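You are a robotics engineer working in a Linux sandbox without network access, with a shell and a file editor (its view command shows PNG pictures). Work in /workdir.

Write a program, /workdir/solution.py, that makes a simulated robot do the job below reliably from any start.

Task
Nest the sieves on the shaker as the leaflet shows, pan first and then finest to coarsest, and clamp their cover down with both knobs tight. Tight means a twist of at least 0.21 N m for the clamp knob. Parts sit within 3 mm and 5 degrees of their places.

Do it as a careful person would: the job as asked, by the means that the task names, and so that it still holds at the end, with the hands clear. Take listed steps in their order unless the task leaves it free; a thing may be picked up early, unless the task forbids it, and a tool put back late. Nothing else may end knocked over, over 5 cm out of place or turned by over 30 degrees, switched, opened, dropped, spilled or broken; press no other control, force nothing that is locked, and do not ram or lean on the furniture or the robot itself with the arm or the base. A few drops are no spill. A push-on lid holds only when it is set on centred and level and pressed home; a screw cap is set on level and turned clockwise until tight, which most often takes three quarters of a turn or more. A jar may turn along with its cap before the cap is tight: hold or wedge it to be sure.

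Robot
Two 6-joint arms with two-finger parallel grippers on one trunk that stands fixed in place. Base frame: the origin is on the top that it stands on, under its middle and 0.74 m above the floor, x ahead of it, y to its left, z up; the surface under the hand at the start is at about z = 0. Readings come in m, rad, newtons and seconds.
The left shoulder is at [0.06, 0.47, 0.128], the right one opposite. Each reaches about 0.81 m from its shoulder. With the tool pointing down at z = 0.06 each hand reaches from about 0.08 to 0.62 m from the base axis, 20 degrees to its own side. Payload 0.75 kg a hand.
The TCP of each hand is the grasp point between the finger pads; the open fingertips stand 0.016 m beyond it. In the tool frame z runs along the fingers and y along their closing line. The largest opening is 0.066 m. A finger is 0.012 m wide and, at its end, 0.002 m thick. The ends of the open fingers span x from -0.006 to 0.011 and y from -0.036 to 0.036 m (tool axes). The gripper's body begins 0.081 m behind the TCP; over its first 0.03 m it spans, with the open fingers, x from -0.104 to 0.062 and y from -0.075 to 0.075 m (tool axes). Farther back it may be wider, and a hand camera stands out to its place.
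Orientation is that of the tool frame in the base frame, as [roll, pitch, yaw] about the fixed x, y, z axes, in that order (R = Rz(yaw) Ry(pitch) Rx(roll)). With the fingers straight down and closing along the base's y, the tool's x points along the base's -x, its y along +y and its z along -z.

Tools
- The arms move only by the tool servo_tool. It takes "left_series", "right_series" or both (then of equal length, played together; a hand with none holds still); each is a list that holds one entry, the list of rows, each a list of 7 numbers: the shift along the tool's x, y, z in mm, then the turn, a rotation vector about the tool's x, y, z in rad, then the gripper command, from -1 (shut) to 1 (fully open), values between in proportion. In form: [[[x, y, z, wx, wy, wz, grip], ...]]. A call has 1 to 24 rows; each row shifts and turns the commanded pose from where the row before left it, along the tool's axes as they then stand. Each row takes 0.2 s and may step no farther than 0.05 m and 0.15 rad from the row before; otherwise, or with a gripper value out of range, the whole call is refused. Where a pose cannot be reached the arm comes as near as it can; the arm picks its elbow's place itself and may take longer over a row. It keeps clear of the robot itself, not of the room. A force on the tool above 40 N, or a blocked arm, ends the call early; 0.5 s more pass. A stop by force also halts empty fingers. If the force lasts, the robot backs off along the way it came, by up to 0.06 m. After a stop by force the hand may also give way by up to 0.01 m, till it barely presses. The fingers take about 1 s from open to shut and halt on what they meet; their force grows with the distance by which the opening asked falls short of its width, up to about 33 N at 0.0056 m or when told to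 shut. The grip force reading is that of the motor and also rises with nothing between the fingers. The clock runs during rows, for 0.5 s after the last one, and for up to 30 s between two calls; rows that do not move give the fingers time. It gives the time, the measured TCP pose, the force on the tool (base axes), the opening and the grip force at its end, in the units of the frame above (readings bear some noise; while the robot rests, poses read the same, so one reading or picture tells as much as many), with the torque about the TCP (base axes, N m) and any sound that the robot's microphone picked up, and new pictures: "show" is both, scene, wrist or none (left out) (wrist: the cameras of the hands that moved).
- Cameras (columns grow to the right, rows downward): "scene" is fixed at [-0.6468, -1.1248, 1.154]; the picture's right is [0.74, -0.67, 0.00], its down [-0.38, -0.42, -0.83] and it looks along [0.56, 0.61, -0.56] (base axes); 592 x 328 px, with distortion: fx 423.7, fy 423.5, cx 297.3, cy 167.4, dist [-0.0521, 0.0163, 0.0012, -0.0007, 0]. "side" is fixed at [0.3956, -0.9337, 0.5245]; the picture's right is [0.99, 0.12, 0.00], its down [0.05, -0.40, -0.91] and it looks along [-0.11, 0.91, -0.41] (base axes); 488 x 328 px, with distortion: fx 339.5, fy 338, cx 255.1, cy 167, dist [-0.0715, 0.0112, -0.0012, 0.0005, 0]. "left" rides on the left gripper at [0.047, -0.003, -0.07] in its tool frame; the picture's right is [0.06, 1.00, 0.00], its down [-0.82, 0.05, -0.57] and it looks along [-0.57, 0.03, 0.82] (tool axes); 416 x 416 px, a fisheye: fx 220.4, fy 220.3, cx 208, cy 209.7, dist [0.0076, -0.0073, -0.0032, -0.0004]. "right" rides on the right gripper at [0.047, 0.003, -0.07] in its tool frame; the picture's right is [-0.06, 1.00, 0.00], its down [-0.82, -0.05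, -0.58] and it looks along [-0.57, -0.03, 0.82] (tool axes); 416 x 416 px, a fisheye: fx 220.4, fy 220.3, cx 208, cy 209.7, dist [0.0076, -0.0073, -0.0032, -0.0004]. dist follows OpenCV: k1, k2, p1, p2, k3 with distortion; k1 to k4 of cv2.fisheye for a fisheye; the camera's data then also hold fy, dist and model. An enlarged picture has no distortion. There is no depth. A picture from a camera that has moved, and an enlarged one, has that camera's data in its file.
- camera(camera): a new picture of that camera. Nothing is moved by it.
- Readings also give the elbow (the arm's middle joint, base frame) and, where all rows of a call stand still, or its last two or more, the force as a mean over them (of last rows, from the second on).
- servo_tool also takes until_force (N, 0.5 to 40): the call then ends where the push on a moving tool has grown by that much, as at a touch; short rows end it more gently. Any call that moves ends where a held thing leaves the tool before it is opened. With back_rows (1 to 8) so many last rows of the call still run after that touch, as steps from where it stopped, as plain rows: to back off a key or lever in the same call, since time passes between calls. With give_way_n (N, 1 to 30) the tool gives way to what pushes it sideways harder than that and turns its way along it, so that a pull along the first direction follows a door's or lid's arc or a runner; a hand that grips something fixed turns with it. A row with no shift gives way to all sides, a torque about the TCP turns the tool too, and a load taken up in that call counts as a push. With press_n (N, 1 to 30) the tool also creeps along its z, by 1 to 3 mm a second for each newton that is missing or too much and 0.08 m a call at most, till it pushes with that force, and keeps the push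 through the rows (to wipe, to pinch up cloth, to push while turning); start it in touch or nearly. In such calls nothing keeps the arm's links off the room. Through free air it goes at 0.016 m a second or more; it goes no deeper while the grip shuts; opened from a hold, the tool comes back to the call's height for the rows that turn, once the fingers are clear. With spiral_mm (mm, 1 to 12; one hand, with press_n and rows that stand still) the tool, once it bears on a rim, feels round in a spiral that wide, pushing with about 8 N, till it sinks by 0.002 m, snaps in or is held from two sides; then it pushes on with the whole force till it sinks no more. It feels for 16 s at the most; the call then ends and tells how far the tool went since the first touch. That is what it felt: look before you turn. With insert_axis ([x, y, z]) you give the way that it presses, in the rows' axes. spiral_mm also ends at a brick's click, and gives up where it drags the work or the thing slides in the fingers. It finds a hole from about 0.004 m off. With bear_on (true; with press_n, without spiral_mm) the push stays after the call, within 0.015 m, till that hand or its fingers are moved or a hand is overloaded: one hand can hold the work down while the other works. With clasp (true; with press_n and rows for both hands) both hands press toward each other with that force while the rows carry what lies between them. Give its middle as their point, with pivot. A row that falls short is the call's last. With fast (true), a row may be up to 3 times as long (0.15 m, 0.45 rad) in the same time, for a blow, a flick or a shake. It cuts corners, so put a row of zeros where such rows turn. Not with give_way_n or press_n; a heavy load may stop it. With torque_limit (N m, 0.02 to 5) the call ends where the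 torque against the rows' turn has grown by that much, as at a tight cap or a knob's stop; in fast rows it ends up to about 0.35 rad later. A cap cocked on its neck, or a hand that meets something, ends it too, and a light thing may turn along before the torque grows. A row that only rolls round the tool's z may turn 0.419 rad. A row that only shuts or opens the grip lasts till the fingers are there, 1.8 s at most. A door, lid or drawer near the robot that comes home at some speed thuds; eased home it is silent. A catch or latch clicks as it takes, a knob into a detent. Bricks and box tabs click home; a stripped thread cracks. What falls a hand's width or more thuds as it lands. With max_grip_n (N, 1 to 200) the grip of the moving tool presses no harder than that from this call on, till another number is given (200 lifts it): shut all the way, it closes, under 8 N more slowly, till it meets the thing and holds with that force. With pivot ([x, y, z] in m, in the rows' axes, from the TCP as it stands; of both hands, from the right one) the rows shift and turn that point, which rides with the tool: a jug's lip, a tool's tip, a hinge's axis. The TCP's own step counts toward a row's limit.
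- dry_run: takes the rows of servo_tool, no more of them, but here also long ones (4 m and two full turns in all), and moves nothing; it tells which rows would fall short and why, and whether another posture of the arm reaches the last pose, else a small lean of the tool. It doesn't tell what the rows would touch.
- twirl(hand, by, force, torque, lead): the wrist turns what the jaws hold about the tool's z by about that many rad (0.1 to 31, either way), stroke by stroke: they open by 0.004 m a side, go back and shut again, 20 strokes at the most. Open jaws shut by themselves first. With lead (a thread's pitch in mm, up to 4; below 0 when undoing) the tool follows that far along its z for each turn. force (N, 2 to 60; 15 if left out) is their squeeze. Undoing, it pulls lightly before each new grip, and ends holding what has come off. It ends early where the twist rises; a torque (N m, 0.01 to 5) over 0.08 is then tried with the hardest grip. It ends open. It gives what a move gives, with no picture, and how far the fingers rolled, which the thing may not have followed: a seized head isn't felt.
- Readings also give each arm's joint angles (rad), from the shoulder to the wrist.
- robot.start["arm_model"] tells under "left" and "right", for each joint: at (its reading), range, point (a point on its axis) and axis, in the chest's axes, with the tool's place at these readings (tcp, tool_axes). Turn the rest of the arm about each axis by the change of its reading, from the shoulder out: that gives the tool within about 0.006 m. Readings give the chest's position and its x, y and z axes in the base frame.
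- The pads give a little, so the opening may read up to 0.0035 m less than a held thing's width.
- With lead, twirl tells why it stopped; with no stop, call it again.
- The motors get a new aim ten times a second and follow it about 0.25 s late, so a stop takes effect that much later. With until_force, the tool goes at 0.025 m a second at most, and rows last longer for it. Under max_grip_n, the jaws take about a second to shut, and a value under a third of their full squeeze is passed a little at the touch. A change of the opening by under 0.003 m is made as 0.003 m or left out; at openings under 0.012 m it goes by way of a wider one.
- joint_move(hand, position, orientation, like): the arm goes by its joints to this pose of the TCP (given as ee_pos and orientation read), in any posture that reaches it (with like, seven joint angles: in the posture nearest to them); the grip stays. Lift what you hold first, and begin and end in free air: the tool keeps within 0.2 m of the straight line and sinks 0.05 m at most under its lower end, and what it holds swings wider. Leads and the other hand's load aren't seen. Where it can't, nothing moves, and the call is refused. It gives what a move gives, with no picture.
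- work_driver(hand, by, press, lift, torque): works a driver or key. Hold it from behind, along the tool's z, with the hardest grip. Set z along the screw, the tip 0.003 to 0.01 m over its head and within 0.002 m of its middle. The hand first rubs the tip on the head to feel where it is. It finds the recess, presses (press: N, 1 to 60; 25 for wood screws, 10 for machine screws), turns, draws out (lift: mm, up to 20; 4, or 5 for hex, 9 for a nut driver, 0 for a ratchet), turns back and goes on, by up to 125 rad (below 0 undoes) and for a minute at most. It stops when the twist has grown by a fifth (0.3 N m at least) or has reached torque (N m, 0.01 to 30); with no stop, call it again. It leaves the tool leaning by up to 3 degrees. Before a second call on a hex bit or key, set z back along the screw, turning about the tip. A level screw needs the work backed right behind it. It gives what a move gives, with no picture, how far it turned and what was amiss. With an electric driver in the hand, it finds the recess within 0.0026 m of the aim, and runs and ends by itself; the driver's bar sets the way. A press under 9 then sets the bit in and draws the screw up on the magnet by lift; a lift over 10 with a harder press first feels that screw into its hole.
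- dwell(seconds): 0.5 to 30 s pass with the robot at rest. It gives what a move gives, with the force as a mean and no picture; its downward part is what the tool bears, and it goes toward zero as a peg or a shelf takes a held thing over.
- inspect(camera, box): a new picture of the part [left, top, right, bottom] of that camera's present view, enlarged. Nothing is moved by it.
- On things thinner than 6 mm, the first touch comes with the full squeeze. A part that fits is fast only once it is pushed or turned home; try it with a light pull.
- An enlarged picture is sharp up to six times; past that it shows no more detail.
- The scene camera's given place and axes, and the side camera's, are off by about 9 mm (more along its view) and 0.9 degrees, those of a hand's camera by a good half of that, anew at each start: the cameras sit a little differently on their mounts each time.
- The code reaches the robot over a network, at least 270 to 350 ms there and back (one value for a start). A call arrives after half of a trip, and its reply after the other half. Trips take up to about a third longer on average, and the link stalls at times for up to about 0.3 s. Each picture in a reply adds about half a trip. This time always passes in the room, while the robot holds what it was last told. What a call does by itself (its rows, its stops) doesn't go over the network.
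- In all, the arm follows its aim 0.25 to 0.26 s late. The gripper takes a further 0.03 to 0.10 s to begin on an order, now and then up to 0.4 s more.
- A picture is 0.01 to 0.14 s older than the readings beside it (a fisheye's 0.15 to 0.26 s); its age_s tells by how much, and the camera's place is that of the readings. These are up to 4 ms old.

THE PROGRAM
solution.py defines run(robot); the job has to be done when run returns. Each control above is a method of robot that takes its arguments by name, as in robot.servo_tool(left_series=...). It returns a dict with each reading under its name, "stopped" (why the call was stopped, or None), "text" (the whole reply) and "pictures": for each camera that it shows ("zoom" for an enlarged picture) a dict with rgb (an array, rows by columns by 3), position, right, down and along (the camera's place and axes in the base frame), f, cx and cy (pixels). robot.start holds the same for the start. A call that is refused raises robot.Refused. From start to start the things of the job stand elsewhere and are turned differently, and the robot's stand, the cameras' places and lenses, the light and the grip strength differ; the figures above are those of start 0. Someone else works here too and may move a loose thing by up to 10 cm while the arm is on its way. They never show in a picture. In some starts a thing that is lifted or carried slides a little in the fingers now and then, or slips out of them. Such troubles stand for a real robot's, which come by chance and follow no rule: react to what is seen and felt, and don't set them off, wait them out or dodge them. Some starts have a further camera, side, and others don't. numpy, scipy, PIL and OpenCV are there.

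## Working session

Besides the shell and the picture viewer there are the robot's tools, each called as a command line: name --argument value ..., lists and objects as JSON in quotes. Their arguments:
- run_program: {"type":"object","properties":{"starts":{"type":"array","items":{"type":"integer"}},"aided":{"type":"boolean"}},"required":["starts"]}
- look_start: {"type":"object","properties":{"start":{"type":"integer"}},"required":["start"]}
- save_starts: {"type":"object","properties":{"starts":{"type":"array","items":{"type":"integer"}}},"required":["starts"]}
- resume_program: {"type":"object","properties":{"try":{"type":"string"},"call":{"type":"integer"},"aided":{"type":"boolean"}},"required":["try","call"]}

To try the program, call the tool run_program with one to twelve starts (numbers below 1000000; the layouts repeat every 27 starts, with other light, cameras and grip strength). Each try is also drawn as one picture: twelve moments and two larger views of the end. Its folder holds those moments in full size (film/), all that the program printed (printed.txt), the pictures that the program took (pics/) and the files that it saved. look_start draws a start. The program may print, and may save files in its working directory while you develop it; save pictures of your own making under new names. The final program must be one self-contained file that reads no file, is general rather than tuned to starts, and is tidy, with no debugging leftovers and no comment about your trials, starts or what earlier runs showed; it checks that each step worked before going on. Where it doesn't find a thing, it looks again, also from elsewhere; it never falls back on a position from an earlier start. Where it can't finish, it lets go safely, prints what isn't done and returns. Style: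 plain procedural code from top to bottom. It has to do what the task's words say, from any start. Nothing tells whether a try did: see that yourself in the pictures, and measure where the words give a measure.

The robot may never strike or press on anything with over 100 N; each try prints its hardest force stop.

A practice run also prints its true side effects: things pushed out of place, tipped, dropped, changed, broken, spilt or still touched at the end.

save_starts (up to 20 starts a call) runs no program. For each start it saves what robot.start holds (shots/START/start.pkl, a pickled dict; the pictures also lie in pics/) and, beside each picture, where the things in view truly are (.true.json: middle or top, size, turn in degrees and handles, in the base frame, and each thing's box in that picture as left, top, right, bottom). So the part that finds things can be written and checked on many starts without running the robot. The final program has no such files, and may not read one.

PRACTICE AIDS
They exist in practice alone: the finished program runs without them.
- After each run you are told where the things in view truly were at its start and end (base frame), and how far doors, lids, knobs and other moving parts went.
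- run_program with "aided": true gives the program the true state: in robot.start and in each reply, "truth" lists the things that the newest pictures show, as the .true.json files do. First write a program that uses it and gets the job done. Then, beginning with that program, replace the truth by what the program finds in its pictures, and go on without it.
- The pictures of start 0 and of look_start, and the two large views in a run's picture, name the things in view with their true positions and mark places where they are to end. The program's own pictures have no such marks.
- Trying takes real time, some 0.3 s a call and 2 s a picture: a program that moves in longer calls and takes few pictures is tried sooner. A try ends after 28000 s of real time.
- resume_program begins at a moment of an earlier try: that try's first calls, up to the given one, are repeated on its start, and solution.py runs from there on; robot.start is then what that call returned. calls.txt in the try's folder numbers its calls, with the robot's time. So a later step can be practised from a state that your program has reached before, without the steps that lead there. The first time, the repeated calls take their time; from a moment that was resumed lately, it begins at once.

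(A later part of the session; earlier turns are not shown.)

```bash
cd /workdir; cat src/a_kin.py src/e_room.py
```

```text
"""Nest the sieves on the shaker, put on cover and clamp bar, and tighten both knobs."""
from types import SimpleNamespace

import cv2
import numpy as np
from scipy.optimize import least_squares
from scipy.sparse.csgraph import dijkstra
from scipy.spatial.transform import Rotation

# ---------------------------------------------------------------- geometry

UP = np.array([0.0, 0.0, 1.0])
HANDS = ("right", "left")
SIDE = {"right": -1, "left": 1}
SHOULDER = {h: np.array([0.06, 0.47 * SIDE[h], 0.128]) for h in HANDS}
UPPER_ARM, FOREARM, HAND, BEND = 0.30585, 0.3, 0.1997, 0.19596
# The useful range of the right arm's joints; the left arm's is its mirror image.
Q_MIN = np.array([-1.3, -0.85, 0.48, -2.92, 0.28, -2.92])
Q_MAX = np.array([1.338, 1.205, 2.9, 2.92, 2.17, 2.92])


class Trouble(Exception):
    """A step that could not be done."""


def rot(v):
    return cv2.Rodrigues(np.asarray(v, float))[0]


def rotvec(R):
    return Rotation.from_matrix(R).as_rotvec()


def rz(a):
    R = np.zeros(np.shape(a) + (3, 3))
    R[..., 0, 0] = R[..., 1, 1] = np.cos(a)
    R[..., 1, 0], R[..., 0, 1], R[..., 2, 2] = np.sin(a), -np.sin(a), 1
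    return R


def ry(a):
    return rz(a)[..., [1, 2, 0], :][..., [1, 2, 0]]


def unit(v):
    return v / (np.linalg.norm(v, axis=-1, keepdims=True) + 1e-12)


def wrap(a):
    return (a + np.pi) % (2 * np.pi) - np.pi


def heading(v):
    return np.arctan2(v[..., 1], v[..., 0])


def leaning(yaw, tilt):
    """Tool axes with the fingers down, swung forward by tilt along yaw; they close level."""
    return rz(yaw) @ ry(np.pi - tilt)


def chain(hand, q):
    """Elbow, wrist and tool axes at these joint angles (one set or many)."""
    q = np.moveaxis(q, -1, 0)
    elbow = SHOULDER[hand] + (rz(q[0]) @ ry(q[1] + BEND))[..., 2] * UPPER_ARM
    fore = rz(q[0]) @ ry(q[1] + q[2])
    return elbow, elbow + fore[..., 2] * FOREARM, fore @ rz(q[3]) @ ry(q[4]) @ rz(q[5])


def forward(hand, q):
    _, wrist, R = chain(hand, q)
    return wrist + R[..., 2] * HAND, R


def inverse(hand, p, R):
    w = p - R[..., 2] * HAND - SHOULDER[hand]
    c = np.clip(((w * w).sum(-1) - UPPER_ARM ** 2 - FOREARM ** 2) / (2 * UPPER_ARM * FOREARM), -1, 1)
    bend, waist = np.arccos(c), heading(w)
    lift = (np.arctan2(np.hypot(w[..., 0], w[..., 1]), w[..., 2])
            - np.arctan2(FOREARM * np.sin(bend), UPPER_ARM + FOREARM * c))
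    M = np.swapaxes(rz(waist) @ ry(lift + bend), -1, -2) @ R
    return np.stack([waist, lift - BEND, bend + BEND, heading(M[..., 2]), np.arccos(np.clip(M[..., 2, 2], -1, 1)),
                     np.arctan2(M[..., 2, 1], -M[..., 2, 0])], -1)


def mirrored(hand, q):
    return q * [-SIDE[hand], 1, 1, -SIDE[hand], 1, -SIDE[hand]]


def slack(hand, q):
    """How far the nearest joint is from the end of its useful range."""
    q = mirrored(hand, q)
    return np.minimum(q - Q_MIN, Q_MAX - q).min(-1)


# ---------------------------------------------------------------- keeping clear

OPEN = 0.066
PARKED = np.array([0.0, -0.4, 1.75, 0, 1.6, 0])
# Spheres that cover the hand, in mm: x, y, z in the tool frame and radius. A finger's y counts from its pad.
FINGER = np.array([(2, 2, 10, 7), (2, 5, -2, 9), (2, 9, -17, 13), (2, 15, -40, 18), (0, 20, -65, 22)]) / 1000
PALM = np.array([(0, y, -103, 30) for y in (-55, -28, 0, 28, 55)]
                + [(50, 0, -78, 22), (30, 0, -100, 20), (-45, 0, -110, 35), (-80, 0, -105, 28), (-60, 0, -150, 35),
                   (0, 0, -150, 38), (0, 0, -200, 42)]) / 1000
# Upright blocks that cover each thing, in mm: x, y, half length, half width, rounding, top.
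BLOCKS = {"sieve": [(0, 0, 0, 0, 51, 30)], "pan": [(0, 0, 0, 0, 51, 30)], "knob": [(0, 0, 0, 0, 15, 21)],
          "cover": [(0, 0, 0, 0, 51, 9), (0, 0, 0, 0, 9, 29)], "bar": [(0, 0, 96, 18, 0, 12)],
          "shaker": [(0, 0, 82, 112, 0, 55), (0, 0, 62, 94, 0, 65), (0, 0, 0, 0, 54, 73),
                     (0, 80, 0, 0, 4, 240), (0, -80, 0, 0, 4, 240)]}


def load_spheres(name):
    """Spheres that cover a carried thing, in its own axes."""
    a = np.arange(16) * np.pi / 8
    if name == "bar":
        return np.array([(x, y, 0.006, 0.009) for x in np.linspace(-0.088, 0.088, 12) for y in (-0.01, 0.01)])
    if kind_of(name) == "knob":
        return np.array([(0, 0, 0.012, 0.015)])
    return np.stack([0.043 * np.cos(a), 0.043 * np.sin(a), 0 * a + 0.009, 0 * a + 0.009], 1)


def body(hand, q, opening, load=None):
    """Middles and radii of spheres that cover hand, load and forearm; the fingers' come first."""
    finger = FINGER + [0, opening / 2, 0, 0]
    spheres = [finger, finger * [1, -1, 1, 1], PALM]
    if load:
        own = load_spheres(load["name"])
        spheres.append(np.hstack([own[:, :3] @ load["R"].T + load["p"], own[:, 3:]]))
    spheres = np.vstack(spheres)
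    elbow, wrist, R = chain(hand, q)
    middles = (wrist + R[..., 2] * HAND)[..., None, :] + spheres[:, :3] @ np.swapaxes(R, -1, -2)
    arm = elbow[..., None, :] + (wrist - elbow)[..., None, :] * np.linspace(0, 0.8, 5)[:, None]
    return np.concatenate([middles, arm], -2), np.append(spheres[:, 3], [0.055, 0.045, 0.045, 0.045, 0.045])


def obstacles(cell, skip=(), floor=0.0):
    """The room and the things in it as blocks: x, y, heading, half length, half width, rounding, top, slant."""
    x, y, _ = cell.things["shaker"]["p"]
    table, post = (0, 0, 0, 2, 2, 0, floor, 0), (0, 0, 0, 0, 0, 0.055, 1, 0)
    walls = [(x + 0.85, 0, 0, 0.5, 2, 0, 1, 0), (0, y + 1.15, 0, 2, 0.5, 0, 1, 0)]
    mounts = [(*shoulder[:2], 0, 0, 0, 0.102, 0.26, 0) for shoulder in SHOULDER.values()]
    blocks = [table, post, *walls, *mounts, (*cell.leaflet + [0.15, 0.25], 0, 0.15, 0.25, 0, 0.27, 0.72)]
    for name, thing in cell.things.items():
        if name not in skip:
            for dx, dy, length, width, rounding, top in np.array(BLOCKS[kind_of(name)]) / 1000:
                middle = thing["p"] + thing["R"] @ [dx, dy, 0]
                blocks.append((*middle[:2], heading(thing["R"][:, 0]), length, width, rounding, thing["p"][2] + top, 0))
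    return np.array(blocks)


def distance(blocks, points):
    """Distance from each point to the nearest block; below zero inside it."""
    x, y, turn, length, width, rounding, top, slant = blocks.T
    dx, dy, above = points[..., :1] - x - slant * points[..., 2:], points[..., 1:2] - y, points[..., 2:] - top
    a = (np.abs(dx * np.cos(turn) + dy * np.sin(turn)) - length) / np.hypot(1, slant)
    b = np.abs(dy * np.cos(turn) - dx * np.sin(turn)) - width
    beside = np.hypot(a.clip(0), b.clip(0)) + np.maximum(a, b).clip(None, 0) - rounding
    return (np.hypot(beside.clip(0), above.clip(0)) + np.maximum(beside, above).clip(None, 0)).min(-1)


def other(hand):
    return HANDS[1 - HANDS.index(hand)]


def joints(cell, hand):
    """The true joint angles."""
    return cell.arm[hand].q + cell.errors[hand][:6]


def clearance(cell, hand, q, opening, load=None, grasping=None):
    """The free gap round the arm at these true joint angles; below zero also where a joint is out of range.

    On its way the arm keeps above the height of the loose things; grasping a thing, its fingertips may go low."""
    middles, radii = body(hand, q, opening, load)
    if grasping:
        middles[..., [0, 1, 5, 6], 2] += 0.02
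    gaps = distance(obstacles(cell, [grasping], 0 if grasping else 0.03), middles) - radii
    theirs, their_radii = body(other(hand), mirrored(other(hand), PARKED), OPEN)
    apart = np.linalg.norm(middles[..., None, :] - theirs[::2], axis=-1) - radii[:, None] - their_radii[::2] - 0.04
    in_range = slack(hand, q - cell.errors[hand][:6]) > min(0.008, slack(hand, cell.arm[hand].q) - 0.005)
    return np.where(in_range, np.minimum(gaps.min(-1), apart.min((-1, -2))), -1)


def between(a, b, step):
    return np.linspace(a, b, int(np.ceil(np.abs(b - a).max() / step)) + 1)


def route(cell, ends, samples, to_joints, gap, toll):
    """The cheapest chain of free straight legs from one end to the other by way of some samples, as joint angles."""
    at_ends = gap(to_joints(ends)) - 0.002
    if at_ends.min() < -0.5:
        raise Trouble("out of reach")

    def spare(states):
        """The gap beyond the one that is needed, which is smaller near a cramped end."""
        away = np.linalg.norm(states[:, None] - ends, axis=2)
        return gap(to_joints(states)) - (at_ends + 0.15 * (away - 0.02).clip(0)).min(1).clip(None, 0.015)

    nodes = [ends, samples[spare(samples) > 0.01][:250]]
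    for end in ends[at_ends < 0.015]:
        near = end + cell.random.normal(size=(400, len(end))) * cell.random.uniform(0.015, 0.06, (400, 1))
        nodes.append(near[spare(near) > 0.004][:40])
    nodes = np.vstack(nodes)
    cost = np.linalg.norm(nodes[:, None] - nodes, axis=2) * (toll(nodes)[:, None] + toll(nodes)) + 0.03
    legs = {}
    for _ in range(1500):
        total, previous = dijkstra(cost, indices=1, return_predecessors=True)
        if not np.isfinite(total[0]):
            break
        order = [0]
        while order[-1] != 1:
            order.append(previous[order[-1]])
        pairs = list(zip(order, order[1:]))
        for i, j in sorted(set(pairs) - set(legs), key=min):
            states = between(nodes[i], nodes[j], 0.006)
            legs[i, j] = to_joints(states)
            if (spare(states) < 0).any() or np.abs(np.diff(legs[i, j], axis=0)).max(initial=0) > 0.15:
                cost[i, j] = cost[j, i] = np.inf
                break
        else:
            return [legs[pair] for pair in pairs]
    raise Trouble("no free path")


JOINT_REACH = np.array([0.5, 0.5, 0.4, 0.2, 0.2, 0.12])


def free_route(cell, hand, goal, opening):
    """A path for the empty hand."""
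    ends = np.array([joints(cell, hand), goal])
    samples = ends[0] + cell.random.random((900, 1)) * (ends[1] - ends[0])
    samples += cell.random.normal(size=(900, 6)) * [0.3, 0.25, 0.3, 0.4, 0.35, 0.4] + [0, -0.15, 0, 0, 0, 0]
    return route(cell, ends * JOINT_REACH, samples * JOINT_REACH, lambda s: s / JOINT_REACH,
                 lambda q: clearance(cell, hand, q, opening), lambda s: np.ones(len(s)))


def level_route(cell, hand, p, R):
    """A low path on which the load stays level, to this tool pose."""
    arm = cell.arm[hand]
    here, turned = forward(hand, joints(cell, hand))
    change = inverse(hand, p, R) - joints(cell, hand)
    turn = change[0] - change[5] + wrap(heading(R[:, 1]) - heading(turned[:, 1]) - change[0] + change[5])
    ends = np.array([[*here, 0], [*p, 0.1 * turn]])
    samples = ends[0] + cell.random.random((1500, 1)) * (ends[1] - ends[0])
    samples += cell.random.normal(size=(1500, 4)) * [0.09, 0.09, 0.06, 0.04]
    return route(cell, ends, samples, lambda s: inverse(hand, s[:, :3], rz(s[:, 3] / 0.1 - turn) @ R),
                 lambda q: clearance(cell, hand, q, arm.opening, arm.load), lambda s: 0.3 + 6 * s[:, 2].clip(0))
```

```bash
cd /workdir; cat src/f_move.py
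```

```text
# ---------------------------------------------------------------- moving

def note(cell, reply):
    """Keep the readings of a reply."""
    for hand, arm in cell.arm.items():
        if hand + "_joint angles" in reply:
            arm.q = inverse(hand, *read_pose(reply, hand))
            arm.width = reply[hand + "_gripper_width"]
            arm.force, arm.torque = np.array(reply[hand + "_force"]), np.array(reply[hand + "_wrist_torque"])
    return reply


def tool(cell, hand):
    """The true pose of the tool."""
    return forward(hand, joints(cell, hand))


def friction(q):
    """By how much each joint's aim must lead it: a share for its weight, and one toward the way it moves."""
    weight = 0.021 * np.sin(q[1] + BEND) + 0.01 * np.sin(q[1] + q[2])
    return (np.array([0, -weight, -0.0095, 0, -0.003, 0]),
            np.array([0.004, 0.0065 + 0.28 * abs(weight), 0.0095, 0.004, 0.004, 0.005]))


def shorten(hand, first, aims):
    """Split the steps between aims that would be too long for one row."""
    out = []
    for a, b in zip([first, *aims], aims):
        (p0, R0), (p1, R1) = forward(hand, a), forward(hand, b)
        count = int(max(np.linalg.norm(p1 - p0) / 0.046, np.linalg.norm(rotvec(R1 @ R0.T)) / 0.138)) + 1
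        out.extend(np.linspace(a, b, count + 1)[1:])
    return out


def send(cell, hand, aims, **options):
    """Run the arm through these aims, given as joint readings. Tells whether it ran them all.

    A new opening of the fingers gets a row of its own first. A stop is trouble unless an option asked for it."""
    arm, rows = cell.arm[hand], []
    aims = [arm.aim] * (arm.opening != arm.sent) + shorten(hand, arm.aim, aims)
    p0, R0 = forward(hand, arm.aim)
    for p, R in zip(*forward(hand, np.array(aims))):
        rows.append([*(R0.T @ (p - p0) * 1000).tolist(), *rotvec(R0.T @ R).tolist(), 2 * arm.opening / OPEN - 1])
        p0, R0 = p, R
    arm.sent = arm.opening
    for first in range(0, len(rows), 24):
        reply = note(cell, cell.robot.servo_tool(**{hand + "_series": [rows[first:first + 24]]}, **options))
        if reply["stopped"] or any("out of reach" in key for key in reply):
            arm.aim, arm.lost = arm.q, True
            if not options:
                raise Trouble(f"the {hand} arm fell short: {reply['stopped'] or 'out of reach'}")
            return False
    arm.aim = aims[-1]
    return True


def jump(cell, hand, q):
    """Go by the joints to these readings, which also makes the aim known again."""
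    arm, (p, R) = cell.arm[hand], forward(hand, q)
    arm.side = np.sign(q - arm.q) * (np.abs(q - arm.q) > 0.04)
    orientation = Rotation.from_matrix(R).as_euler("xyz")
    note(cell, cell.robot.joint_move(hand=hand, position=p.tolist(), orientation=orientation.tolist()))
    arm.aim, arm.lost = q, False


def follow(cell, hand, legs, step=0.028, trim=0.0, **options):
    """Follow legs of true joint angles in rows of this length, leading each joint by its friction.

    Up to trim of the error that the joints now show is made up for as well."""
    arm, aims = cell.arm[hand], []
    if arm.lost:
        jump(cell, hand, arm.q + friction(arm.q)[0])
        trim = 0.0
    last, (lead, band) = arm.q, friction(arm.q)
    bias = (arm.aim - arm.q - lead - band * arm.side).clip(-trim, trim)
    for leg in legs:
        p, R = forward(hand, leg)
        turned = Rotation.from_matrix(R[1:] @ np.swapaxes(R[:-1], 1, 2)).magnitude() if len(leg) > 1 else []
        rows = np.cumsum([0, *np.maximum(np.linalg.norm(np.diff(p, axis=0), axis=1), np.multiply(turned, 0.28)) / step])
        for at in np.linspace(0, rows[-1], max(int(np.ceil(rows[-1])), 1) + 1)[1:]:
            q = np.array([np.interp(at, rows, column) for column in leg.T]) - cell.errors[hand][:6]
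            moves = np.abs(q - last) > 0.002
            arm.side, last = np.where(moves, np.sign(q - last), arm.side), np.where(moves, q, last)
            lead, band = friction(q)
            aims.append(q + lead + band * arm.side + bias)
    return send(cell, hand, aims, **options)


def line(cell, hand, p, R, step=0.015, trim=0.015):
    """Move the tool straight to a pose."""
    p0, R0 = tool(cell, hand)
    share = np.linspace(0, 1, 25)[:, None]
    turns = Rotation.from_rotvec(share * rotvec(R @ R0.T)).as_matrix()
    leg = inverse(hand, p0 + share * (p - p0), turns @ R0)
    if slack(hand, leg[-1] - cell.errors[hand][:6]) < -0.008:
        raise Trouble("out of reach")
    follow(cell, hand, [leg], step, trim)


def rise(cell, hand, height, step=0.008):
    """Move the tool straight up, as far as the arm's reach allows."""
    p, R = tool(cell, hand)
    tops = p + np.linspace(0, height, 11)[:, None] * UP
    within = slack(hand, inverse(hand, tops, R) - cell.errors[hand][:6]) > 0
    if within.any():
        line(cell, hand, tops[within][-1], R, step, 0.0)


def settle(cell, hand, p, R, points, within, height=0.002, lean=0.025, tries=6):
    """Work off the last error of the tool's pose, with the small joints where they can do it.

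    within bounds the level error of these points of the tool frame, height their mean height and lean the turn."""
    arm, goal = cell.arm[hand], p + points @ R.T

    def miss(q):
        at, turned = forward(hand, q)
        off = goal - at - points @ turned.T
        return np.concatenate([off[:, :2].ravel() / within / len(off) ** 0.5, [off[:, 2].mean() / height],
                               rotvec(R @ turned.T) / lean])

    def size(error):
        return max(np.linalg.norm(error[:-4]), abs(error[-4]), np.linalg.norm(error[-3:]))

    for _ in range(tries):
        q = joints(cell, hand)
        error = miss(q)
        DEBUG.setdefault("settle", []).append(float(round(size(error), 1)))
        if size(error) < 1:
            return
        J = np.stack([error - miss(q + step) for step in np.eye(6) * 1e-6], 1) / 1e-6
        for used in ([3, 4, 5], [2, 3, 4, 5], [0, 3, 4, 5], [0, 2, 3, 4, 5], [1, 2, 3, 4, 5], [0, 1, 2, 3, 4, 5]):
            change = np.zeros(6)
            change[used] = np.linalg.solve(J[:, used].T @ J[:, used] + 300 * np.eye(len(used)), J[:, used].T @ error)
            if size(error - J @ change) < 0.8:
                break
        side = np.where(np.abs(change) > 0.001, np.sign(change), arm.side)
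        aim = arm.aim + 0.8 * change.clip(-0.03, 0.03) * (side * change > 0) + 0.6 * friction(q)[1] * (side - arm.side)
        arm.side = side
        send(cell, hand, [aim] * 3)


def set_opening(cell, hand, opening):
    arm = cell.arm[hand]
    arm.opening = opening
    send(cell, hand, [arm.aim])


def travel(cell, hand, goal):
    """Take the empty hand to these true joint angles. Only one arm is out at a time."""
    park(cell, other(hand))
    arm = cell.arm[hand]
    arm.parked = False
    follow(cell, hand, free_route(cell, hand, goal, OPEN))


def park(cell, hand):
    arm = cell.arm[hand]
    if not arm.parked:
        follow(cell, hand, free_route(cell, hand, mirrored(hand, PARKED), OPEN))
        arm.parked = True


# ---------------------------------------------------------------- looking

def snapshot(cell, hand):
    """A picture from a hand's camera, once the arm has come to rest."""
    note(cell, cell.robot.dwell(seconds=0.5))
    view = make_view(hand, cell.mount[hand], cell.robot.camera(camera=hand)["pictures"][hand])
    return develop(view, cell.tint[hand]) if hand in cell.tint else view


def close_up(cell, view, point, radius):
    """An enlarged picture of a point that the present wide view shows."""
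    place, axes = eye(view, cell.errors[view["hand"]])
    half = int(np.clip(view["f"] * radius / np.linalg.norm(point - place), 35, 150))
    u, v = np.clip(lens(view, (point - place) @ axes), half + 1, len(view["rgb"]) - half - 2).astype(int).tolist()
    picture = cell.robot.inspect(camera=view["hand"], box=[u - half, v - half, u + half, v + half])["pictures"]["zoom"]
    return develop(make_view(view["hand"], view["mount"], picture), cell.tint[view["hand"]])


def viewpoints(cell, hand, point, count, far, low, skip=()):
    """Well spread, free postures from which a hand's camera sees a point: up to that far, from above that angle."""
    (offset, _), random, drawn = cell.mount[hand], cell.random.uniform, 3000
    toward = leaning(random(-np.pi, np.pi, drawn), np.pi / 2 - random(low, low + 1.1, drawn).clip(None, 1.5))
    places = point - toward[..., 2] * random(far - 0.09, far, (drawn, 1))
    R = toward @ rz(random(-1.2, 1.2, drawn)) @ ry(random(-0.05, 0.25, drawn))
    q = inverse(hand, places - R @ offset, R)
    usable = (slack(hand, q) > 0.15) & (q[:, 2] > 0.9)
    q, places = q[usable], places[usable]
    rays = places[:, None] + (point - places)[:, None] * np.linspace(0, 0.85, 20)[:, None]
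    usable = (clearance(cell, hand, q, OPEN) > 0.03) & (distance(obstacles(cell, skip), rays).min(1) > 0.003)
    q, marks = q[usable], np.hstack([places, 0.06 * q])[usable]
    chosen = [np.linalg.norm(q - joints(cell, hand), axis=1).argmin()] if len(q) else []
    while 0 < len(chosen) < count:
        chosen.append(np.linalg.norm(marks[:, None] - marks[chosen], axis=2).min(1).argmax())
    return q[chosen]


SURVEY = np.array([[-0.29, -0.44, 2.17, 0.57, 1.36, -1.02], [0.55, -0.06, 1.32, -0.28, 2.02, -1.19],
                   [0.68, 0.23, 1.02, 0.26, 1.47, -0.8], [1.19, -0.29, 1.7, -0.13, 1.95, 0.07],
                   [1.0, 0.0, 1.24, 0.35, 1.68, 1.17], [1.01, -0.27, 1.74, 0.27, 1.73, 1.33],
                   [0.59, -0.26, 1.63, 0.37, 1.88, 0.66], [0.3, 0.21, 0.97, 0.31, 2.08, 0.83]])
KNOBS = ("knob 1", "knob 2")
LOOSE = ("bar",) + SIEVES + ("cover", "pan") + KNOBS
LEAST_LIKENESS = {"bar": 0.45, "sieve": 0.07, "cover": 0.3, "pan": 0.45, "knob": 0.5, "shaker": 0.45}


def convincing(thing):
    return thing["match"] > 0.43 and thing["likeness"] > LEAST_LIKENESS[kind_of(thing["name"])]


def find_leaflet(views, errors, things):
    """The near right corner of the leaflet's foot: the paper is the largest patch that is bluer than the table."""
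    blue = blend([overhead(v, errors[v["hand"]], 0.005) for v in views], lambda F: F[..., 2])
    beyond = GRID - things["shaker"]["p"]
    paper = (blue > 0.07) & uncovered(things.values()) & (beyond[..., 0] > 0) & (np.abs(beyond[..., 1] - 0.3) < 0.3)
    paper = cv2.morphologyEx(paper.astype(np.uint8), cv2.MORPH_OPEN, np.ones((5, 5), np.uint8))
    labels = cv2.connectedComponents(paper)[1]
    patch = GRID[labels == np.bincount(labels.ravel(), minlength=2)[1:].argmax() + 1]
    if len(patch) < 500:
        raise Trouble("the leaflet was not found")
    x = np.percentile(patch[:, 0], 0.5)
    return np.array([x, patch[patch[:, 0] < x + 0.06, 1].min()]) - 0.005


def survey(cell):
    """Look the table over with both hands; find the things and the arms' errors."""
    views = []
    for hand in HANDS:
        taken = []
        for q in SURVEY:
            jump(cell, hand, mirrored(hand, q))
            taken.append(snapshot(cell, hand))
        jump(cell, hand, mirrored(hand, PARKED))
        cell.tint[hand] = table_tint(taken)
        views += [develop(view, cell.tint[hand]) for view in taken]
    cell.errors = rough_errors(views)
    for names, windows in ((LOOSE[:6], [4, 3, 2, 1.5]), (("shaker",) + LOOSE[6:], [2, 1.5, 1.2, 1])):
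        for name in names:
            cell.things[name] = search(views, cell.errors, name, uncovered(cell.things.values()))
        calibrate(views, list(cell.things.values()), cell.errors, windows)
    cell.leaflet = find_leaflet(views, cell.errors, cell.things)
    return views


def study_shaker(cell, views):
    """Look closely at the shaker from several sides, to know it and the arms' errors best where it counts."""
    shaker = cell.things["shaker"]
    for hand in HANDS:
        for q in viewpoints(cell, hand, shaker["p"] + 0.13 * UP, 3, 0.26, 0.1, ["shaker"]):
            travel(cell, hand, q)
            view = snapshot(cell, hand)
            views += [view, close_up(cell, view, shaker["p"] + 0.07 * UP, 0.065)]
    calibrate(views, list(cell.things.values()), cell.errors, [2, 1.5, 1.2, 1, 1, 1])
    for name in LOOSE:
        thing = fit(views, cell.errors, cell.things[name], [1.2])
        log("survey", name, thing["p"][:2], round(thing["likeness"], 2), round(thing["match"], 2))
        if not convincing(thing):
            forget(cell, name)


def forget(cell, name):
    """Note that a thing is no longer where it was thought to be."""
    cell.missing[name] = cell.things.pop(name)["p"] * [1, 1, 0]


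def look_for(cell, name):
    """Find a thing on the table again: first round the place where it was last, then everywhere."""
    spot, views = cell.missing[name], []
    hands = sorted(HANDS, key=lambda hand: np.linalg.norm(spot - SHOULDER[hand]))
    rounds = [(hand, viewpoints(cell, hand, spot + 0.02 * UP, 2, 0.33, 0.7), 0.17) for hand in hands]
    for hand in hands:
        postures = mirrored(hand, SURVEY)
        rounds.append((hand, postures[clearance(cell, hand, postures, OPEN) > 0.02], 1))
    for hand, postures, radius in rounds:
        for q in postures:
            travel(cell, hand, q)
            views.append(snapshot(cell, hand))
        if len(postures):
            free = uncovered(cell.things.values()) & (np.linalg.norm(GRID - spot, axis=2) < radius)
            thing = search(views, cell.errors, name, free)
            log("   look_for", name, thing["p"], round(thing["likeness"], 2), round(thing["match"], 2))
            keep(cell, views[-len(postures):][:2], [thing])
            if convincing(thing):
                cell.things[name] = thing
                del cell.missing[name]
                return
    raise Trouble(f"the {name} was not found")


def find_missing(cell):
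    for name in list(cell.missing):
        look_for(cell, name)
```

```bash
cd /workdir; cat src/g_carry.py
```

```text
# ---------------------------------------------------------------- picking and carrying

PAD = np.array([0.0025, 0, 0.009])
# Where the pads meet each thing, in its own axes, and how wide the fingers are opened for it.
RIM_GRIPS = [(0, 0.0487, 0.0235), (0, -0.0487, 0.0235)], 0.026
GRIPS = {"sieve": RIM_GRIPS, "pan": RIM_GRIPS, "cover": ([(0, 0, 0.021)], 0.04), "knob": ([(0, 0, 0.0145)], 0.044),
         "bar": ([(x, 0, 0.011) for x in (-0.07, -0.05, -0.03, 0, 0.03, 0.05, 0.07)], 0.049)}
TILTS = np.radians(np.arange(-45, 51, 5))
NEARLY_THERE = np.diag([0.004, 0.004, 0.001, 0.005, 0.005, 0.03])
UNSURE = np.diag([0.003, 0.003, 0.003, 0.07, 0.07, 0.03])
SEEN = 0.42


def compose(a, b):
    """The pose b, given in the frame a, as seen from outside. Each may be one pose or many."""
    return a[0] + (a[1] @ b[0][..., None])[..., 0], a[1] @ b[1]


def invert(a):
    return -a[1].T @ a[0], a[1].T


def pose(thing):
    return thing["p"], thing["R"]


def lean(thing):
    return np.linalg.norm(thing["R"][:2, 2])


def holds(name):
    """Ways to hold a thing, as poses of the tool in the thing's axes, and a mark-down for the odd ones."""
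    points = np.array(GRIPS[kind_of(name)][0])
    tilts = np.repeat(TILTS, len(points))
    R = leaning(0 * tilts, tilts)
    points = np.tile(points, (len(TILTS), 1))
    liking = (1 - 0.45 * np.abs(tilts - 0.45) - 3 * (tilts - 0.72).clip(0)) * (1 - 150 * points[:, 0] ** 2)
    return (points - R @ PAD, R), liking


def turned_holds(name, hold):
    """A hold, or many, in all the turns about the thing's upright axis that come to the same."""
    turns = rz(np.radians(np.arange(0, 360, {"bar": 180, "knob": 5}.get(kind_of(name), 10))))
    return compose((np.zeros(3), turns), (hold[0][..., None, :], hold[1][..., None, :, :]))


def ease(cell, hand, name, p, R, height):
    """How roomy and how well within reach these tool poses are, also when raised; zero where they won't do."""
    merit = np.full(p.shape[:-1], 0.03)
    for lifted in (height, 0):
        q = inverse(hand, p + lifted * UP, R)
        merit = np.minimum(merit, 0.1 * slack(hand, q - cell.errors[hand][:6]) - 0.0015)
        live = merit > 0
        gap = clearance(cell, hand, q[live], GRIPS[kind_of(name)][1], grasping=name)
        merit[live] = np.minimum(merit[live], np.maximum(gap - 0.002, 0.2 * (gap + 0.004)))
    return merit.clip(0) * (1 - 0.1 * (np.abs(q[..., 5]) - 1.2).clip(0) - 0.7 * (1.1 - q[..., 2]).clip(0, 1))


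def access(cell, name, place):
    """The ease of each hold on a thing at this pose, by hand, hold and turn."""
    ways, liking = holds(name)
    p, R = compose(place, turned_holds(name, ways))
    return np.array([ease(cell, hand, name, p, R, 0.04) for hand in HANDS]) * liking[:, None]


def link(a, b):
    """For each hand and hold, how well it serves at two places with this access."""
    a, b = a.max(2), b.max(2)
    return np.minimum(a, b) * (1 + 10 * (a + b))


def free_spots(cell, name, count):
    """Poses on the open table, within the arms' reach, where a thing can be set down."""
    spots = cell.random.uniform([0.12, -0.5, 0.004], [0.55, 0.5, 0.004], (1500, 3))
    size = {"bar": 0.1, "knob": 0.03}.get(kind_of(name), 0.055)
    room = distance(obstacles(cell, [name])[1:], spots) - size
    spots = spots[room > min(0.04, np.percentile(room, 90))][:count] * [1, 1, 0]
    return [(spot, rz(cell.random.uniform(0, np.pi))) for spot in spots]


def plan(cell, name, goal):
    """The hand and hold with which to take a thing, and a stop on the table if no hold serves well all the way."""
    here, there = access(cell, name, pose(cell.things[name])), access(cell, name, goal)
    merits, stop = link(here, there), None
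    best = 1.7 * merits.max()
    if merits.max() < 0.012:
        for spot in free_spots(cell, name, 60 if name == "bar" else 25):
            midway = access(cell, name, spot)
            first, second = link(here, midway), link(midway, there).max()
            merit = min(first.max(), second) + 0.01 * second
            if merit > best and second > 1.7 * link(here, there).max():
                best, merits, stop = merit, first, spot
    if merits.max() <= 0:
        raise Trouble(f"the {name} is out of reach")
    k, way = np.unravel_index(merits.argmax(), merits.shape)
    p, R = turned_holds(name, holds(name)[0])
    turn = here[k, way].argmax()
    log(name, HANDS[k], "merit %.4f" % merits.max(), "tilt", np.degrees(np.arcsin(holds(name)[0][1][way][0, 2])).round(), "stop", stop and stop[0], "call", cell.robot.n)
    return HANDS[k], (p[way, turn], R[way, turn]), stop


def in_the_way(cell, name):
    """The loose thing, if any, that keeps the hands from this one."""
    thing = cell.things[name]
    best, culprit = 2 * access(cell, name, pose(thing)).max() + 0.002, None
    if best > 0.01:
        return None
    for near in list(cell.things.values()):
        if near["name"] not in (name, "shaker") and near["p"][2] < 0.02 and np.linalg.norm(near["p"] - thing["p"]) < 0.25:
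            del cell.things[near["name"]]
            merit = access(cell, name, pose(thing)).max()
            cell.things[near["name"]] = near
            if merit > best and access(cell, near["name"], pose(near)).max() > 0:
                best, culprit = merit, near["name"]
    return culprit


def move_aside(cell, name, away_from):
    """Set a thing down in the open, where it is easy to take again."""
    here = access(cell, name, pose(cell.things[name]))
    spots = [spot for spot in free_spots(cell, name, 30) if np.linalg.norm(spot[0] - away_from) > 0.22]
    if not spots:
        raise Trouble(f"there is no room for the {name}")
    easy = [access(cell, name, spot) for spot in spots]
    goal = spots[np.argmax([link(here, there).max() * there.max((1, 2)).sum() for there in easy])]
    hand, hold, stop = plan(cell, name, goal)
    pick(cell, hand, name, hold)
    set_down(cell, hand, stop or goal)


def check_place(cell, hand, name):
    """Measure where a thing stands, from the hand above it."""
    view, thing = snapshot(cell, hand), cell.things[name]
    seen = refit([view], cell.errors, thing, UNSURE if thing["p"][2] > 0.005 else NEARLY_THERE)
    log("   hover", name, ((seen["p"] - thing["p"]) * 1e3).round(1), round(seen["match"], 2), seen["count"])
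    keep(cell, [view], [seen])
    if seen["match"] < SEEN:
        forget(cell, name)
        raise Trouble(f"the {name} is not where it was")
    cell.things[name] = seen


def load_pose(cell, hand):
    """The load as a thing in the room."""
    load = cell.arm[hand].load
    p, R = compose(tool(cell, hand), pose(load))
    return dict(load, p=p, R=R)


def in_fingers(cell, hand, slide, swing):
    """How far the load may be off its guess if it can slide between the pads and swing about them."""
    p, R = tool(cell, hand)
    lever = load_pose(cell, hand)["p"] - p - R @ PAD
    turns = R * [0.025, swing, 0.025]
    return np.block([[R * [slide, 0.0012, slide], np.cross(turns.T, lever).T], [np.zeros((3, 3)), turns]])


def measure_load(cell, hand):
    """Measure how the load sits in the fingers. Gives the view."""
    arm, view = cell.arm[hand], snapshot(cell, hand)
    guess, views = load_pose(cell, hand), [view]
    if guess["name"] in KNOBS:
        views = [unmasked(view), unmasked(close_up(cell, view, guess["p"] + 0.012 * UP, 0.024))]
    seen = refit(views, cell.errors, guess, in_fingers(cell, hand, 0.0025, 0.06))
    if seen["match"] < 0.7:
        slid = refit(views, cell.errors, guess, in_fingers(cell, hand, 0.007, 0.25), 60)
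        seen = slid if slid["match"] > seen["match"] + 0.05 else seen
    log("   load", ((seen["p"] - guess["p"]) * 1e3).round(1), "turn", np.degrees(rotvec(seen["R"] @ guess["R"].T)).round(1), round(seen["match"], 2), seen["count"], "width", arm.width)
    keep(cell, views, [seen])
    if seen["match"] < SEEN or arm.width < 0.0005:
        raise Trouble(f"the {guess['name']} is not seen in the fingers")
    p, R = compose(invert(tool(cell, hand)), pose(seen))
    arm.load = dict(name=seen["name"], p=p, R=R)
    return view


def pick(cell, hand, name, hold):
    arm = cell.arm[hand]
    p, R = compose(pose(cell.things[name]), hold)
    arm.opening = OPEN
    travel(cell, hand, inverse(hand, p + 0.04 * UP, R))
    check_place(cell, hand, name)
    p, R = compose(pose(cell.things[name]), hold)
    arm.opening = GRIPS[kind_of(name)][1]
    line(cell, hand, p + 0.022 * UP, R, 0.01)
    settle(cell, hand, p + 0.022 * UP, R, PAD[None], 0.002, 0.003)
    line(cell, hand, p, R, 0.006)
    settle(cell, hand, p, R, PAD[None], 0.0015, 0.0015, tries=4)
    set_opening(cell, hand, 0)
    p, R = compose(invert(tool(cell, hand)), pose(cell.things.pop(name)))
    arm.load = dict(name=name, p=p, R=R)
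    rise(cell, hand, 0.04)
    measure_load(cell, hand)


def holding_at(cell, hand, p, R):
    """The tool pose that brings the load to this pose."""
    return compose((p, R), invert(pose(cell.arm[hand].load)))


def carry(cell, hand, goal, height):
    """Carry the load to this height above a pose, or a turn of it that comes to the same. Gives the pose taken."""
    load = cell.arm[hand].load
    p, R = compose(goal, turned_holds(load["name"], invert(pose(load))))
    merits = ease(cell, hand, load["name"], p, R, height)
    merits *= 1 - 0.03 * np.abs(inverse(hand, p, R) - joints(cell, hand)).sum(1)
    for k in np.argsort(-merits)[:min(4, (merits > 0).sum())]:
        try:
            legs = level_route(cell, hand, p[k] + height * UP, R[k])
        except Trouble:
            continue
        follow(cell, hand, legs, 0.02)
        return compose((p[k], R[k]), pose(load))
    raise Trouble(f"the {load['name']} cannot be set there as it is held")


def lower_to(cell, hand, p, R, step, within=None, **bounds):
    """Bring the load straight to a pose, to within so much if that is given."""
    line(cell, hand, *holding_at(cell, hand, p, R), step)
    if within:
        load = cell.arm[hand].load
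        ends = np.outer((1, -1), load["R"][:, 0]) * (ROD_APART if load["name"] == "bar" else 0)
        settle(cell, hand, *holding_at(cell, hand, p, R), load["p"] + ends, within, **bounds)


def release(cell, hand):
    """Let go of the load where it is, and lift the fingers clear."""
    arm, thing = cell.arm[hand], load_pose(cell, hand)
    arm.load, cell.things[thing["name"]] = None, thing
    set_opening(cell, hand, GRIPS[kind_of(thing["name"])][1])
    rise(cell, hand, 0.038)
    arm.opening = OPEN


def set_down(cell, hand, spot):
    """Set the load on the table."""
    name = cell.arm[hand].load["name"]
    p, R = carry(cell, hand, spot, 0.04)
    measure_load(cell, hand)
    lower_to(cell, hand, p + 0.01 * UP, R, 0.008)
    lower_to(cell, hand, p - 0.002 * UP, R, 0.003)
    release(cell, hand)
    cell.things[name].update(p=cell.things[name]["p"] * [1, 1, 0], R=R)


def unload(cell, hand):
    """Set the load on the table, at the nearest roomy spot that it can be carried to."""
    load = cell.arm[hand].load
    spots, ways = free_spots(cell, load["name"], 150), turned_holds(load["name"], invert(pose(load)))
    merits = [min(ease(cell, hand, load["name"], *compose(spot, ways), 0.04).max(), 0.02)
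              - 0.01 * np.linalg.norm(spot[0] - tool(cell, hand)[0]) for spot in spots]
    set_down(cell, hand, spots[cell.random.choice(np.argsort(merits)[-4:])])


def recover(cell):
    """Get the hand that is out empty and clear of the things round it."""
    for hand, arm in cell.arm.items():
        if arm.parked:
            continue
        note(cell, cell.robot.dwell(seconds=1.0))
        if arm.load and arm.width < 0.0005:
            name = arm.load["name"]
            cell.things[name], arm.load = load_pose(cell, hand), None
            forget(cell, name)
        if arm.load:
            rise(cell, hand, 0.03)
            unload(cell, hand)
        else:
            set_opening(cell, hand, max(arm.opening, min(arm.width + 0.02, OPEN)))
            rise(cell, hand, 0.04)
            arm.opening = OPEN


def bring(cell, name, goal, seat):
    """Take a thing toward its goal. seat does the last part; tells whether the thing then sits right."""
    find_missing(cell)
    culprit = in_the_way(cell, name)
    if culprit:
        log("in the way", culprit)
        move_aside(cell, culprit, cell.things[name]["p"])
    hand, hold, stop = plan(cell, name, goal)
    pick(cell, hand, name, hold)
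    if stop:
        set_down(cell, hand, stop)
        return False
    return seat(cell, hand, goal)
```

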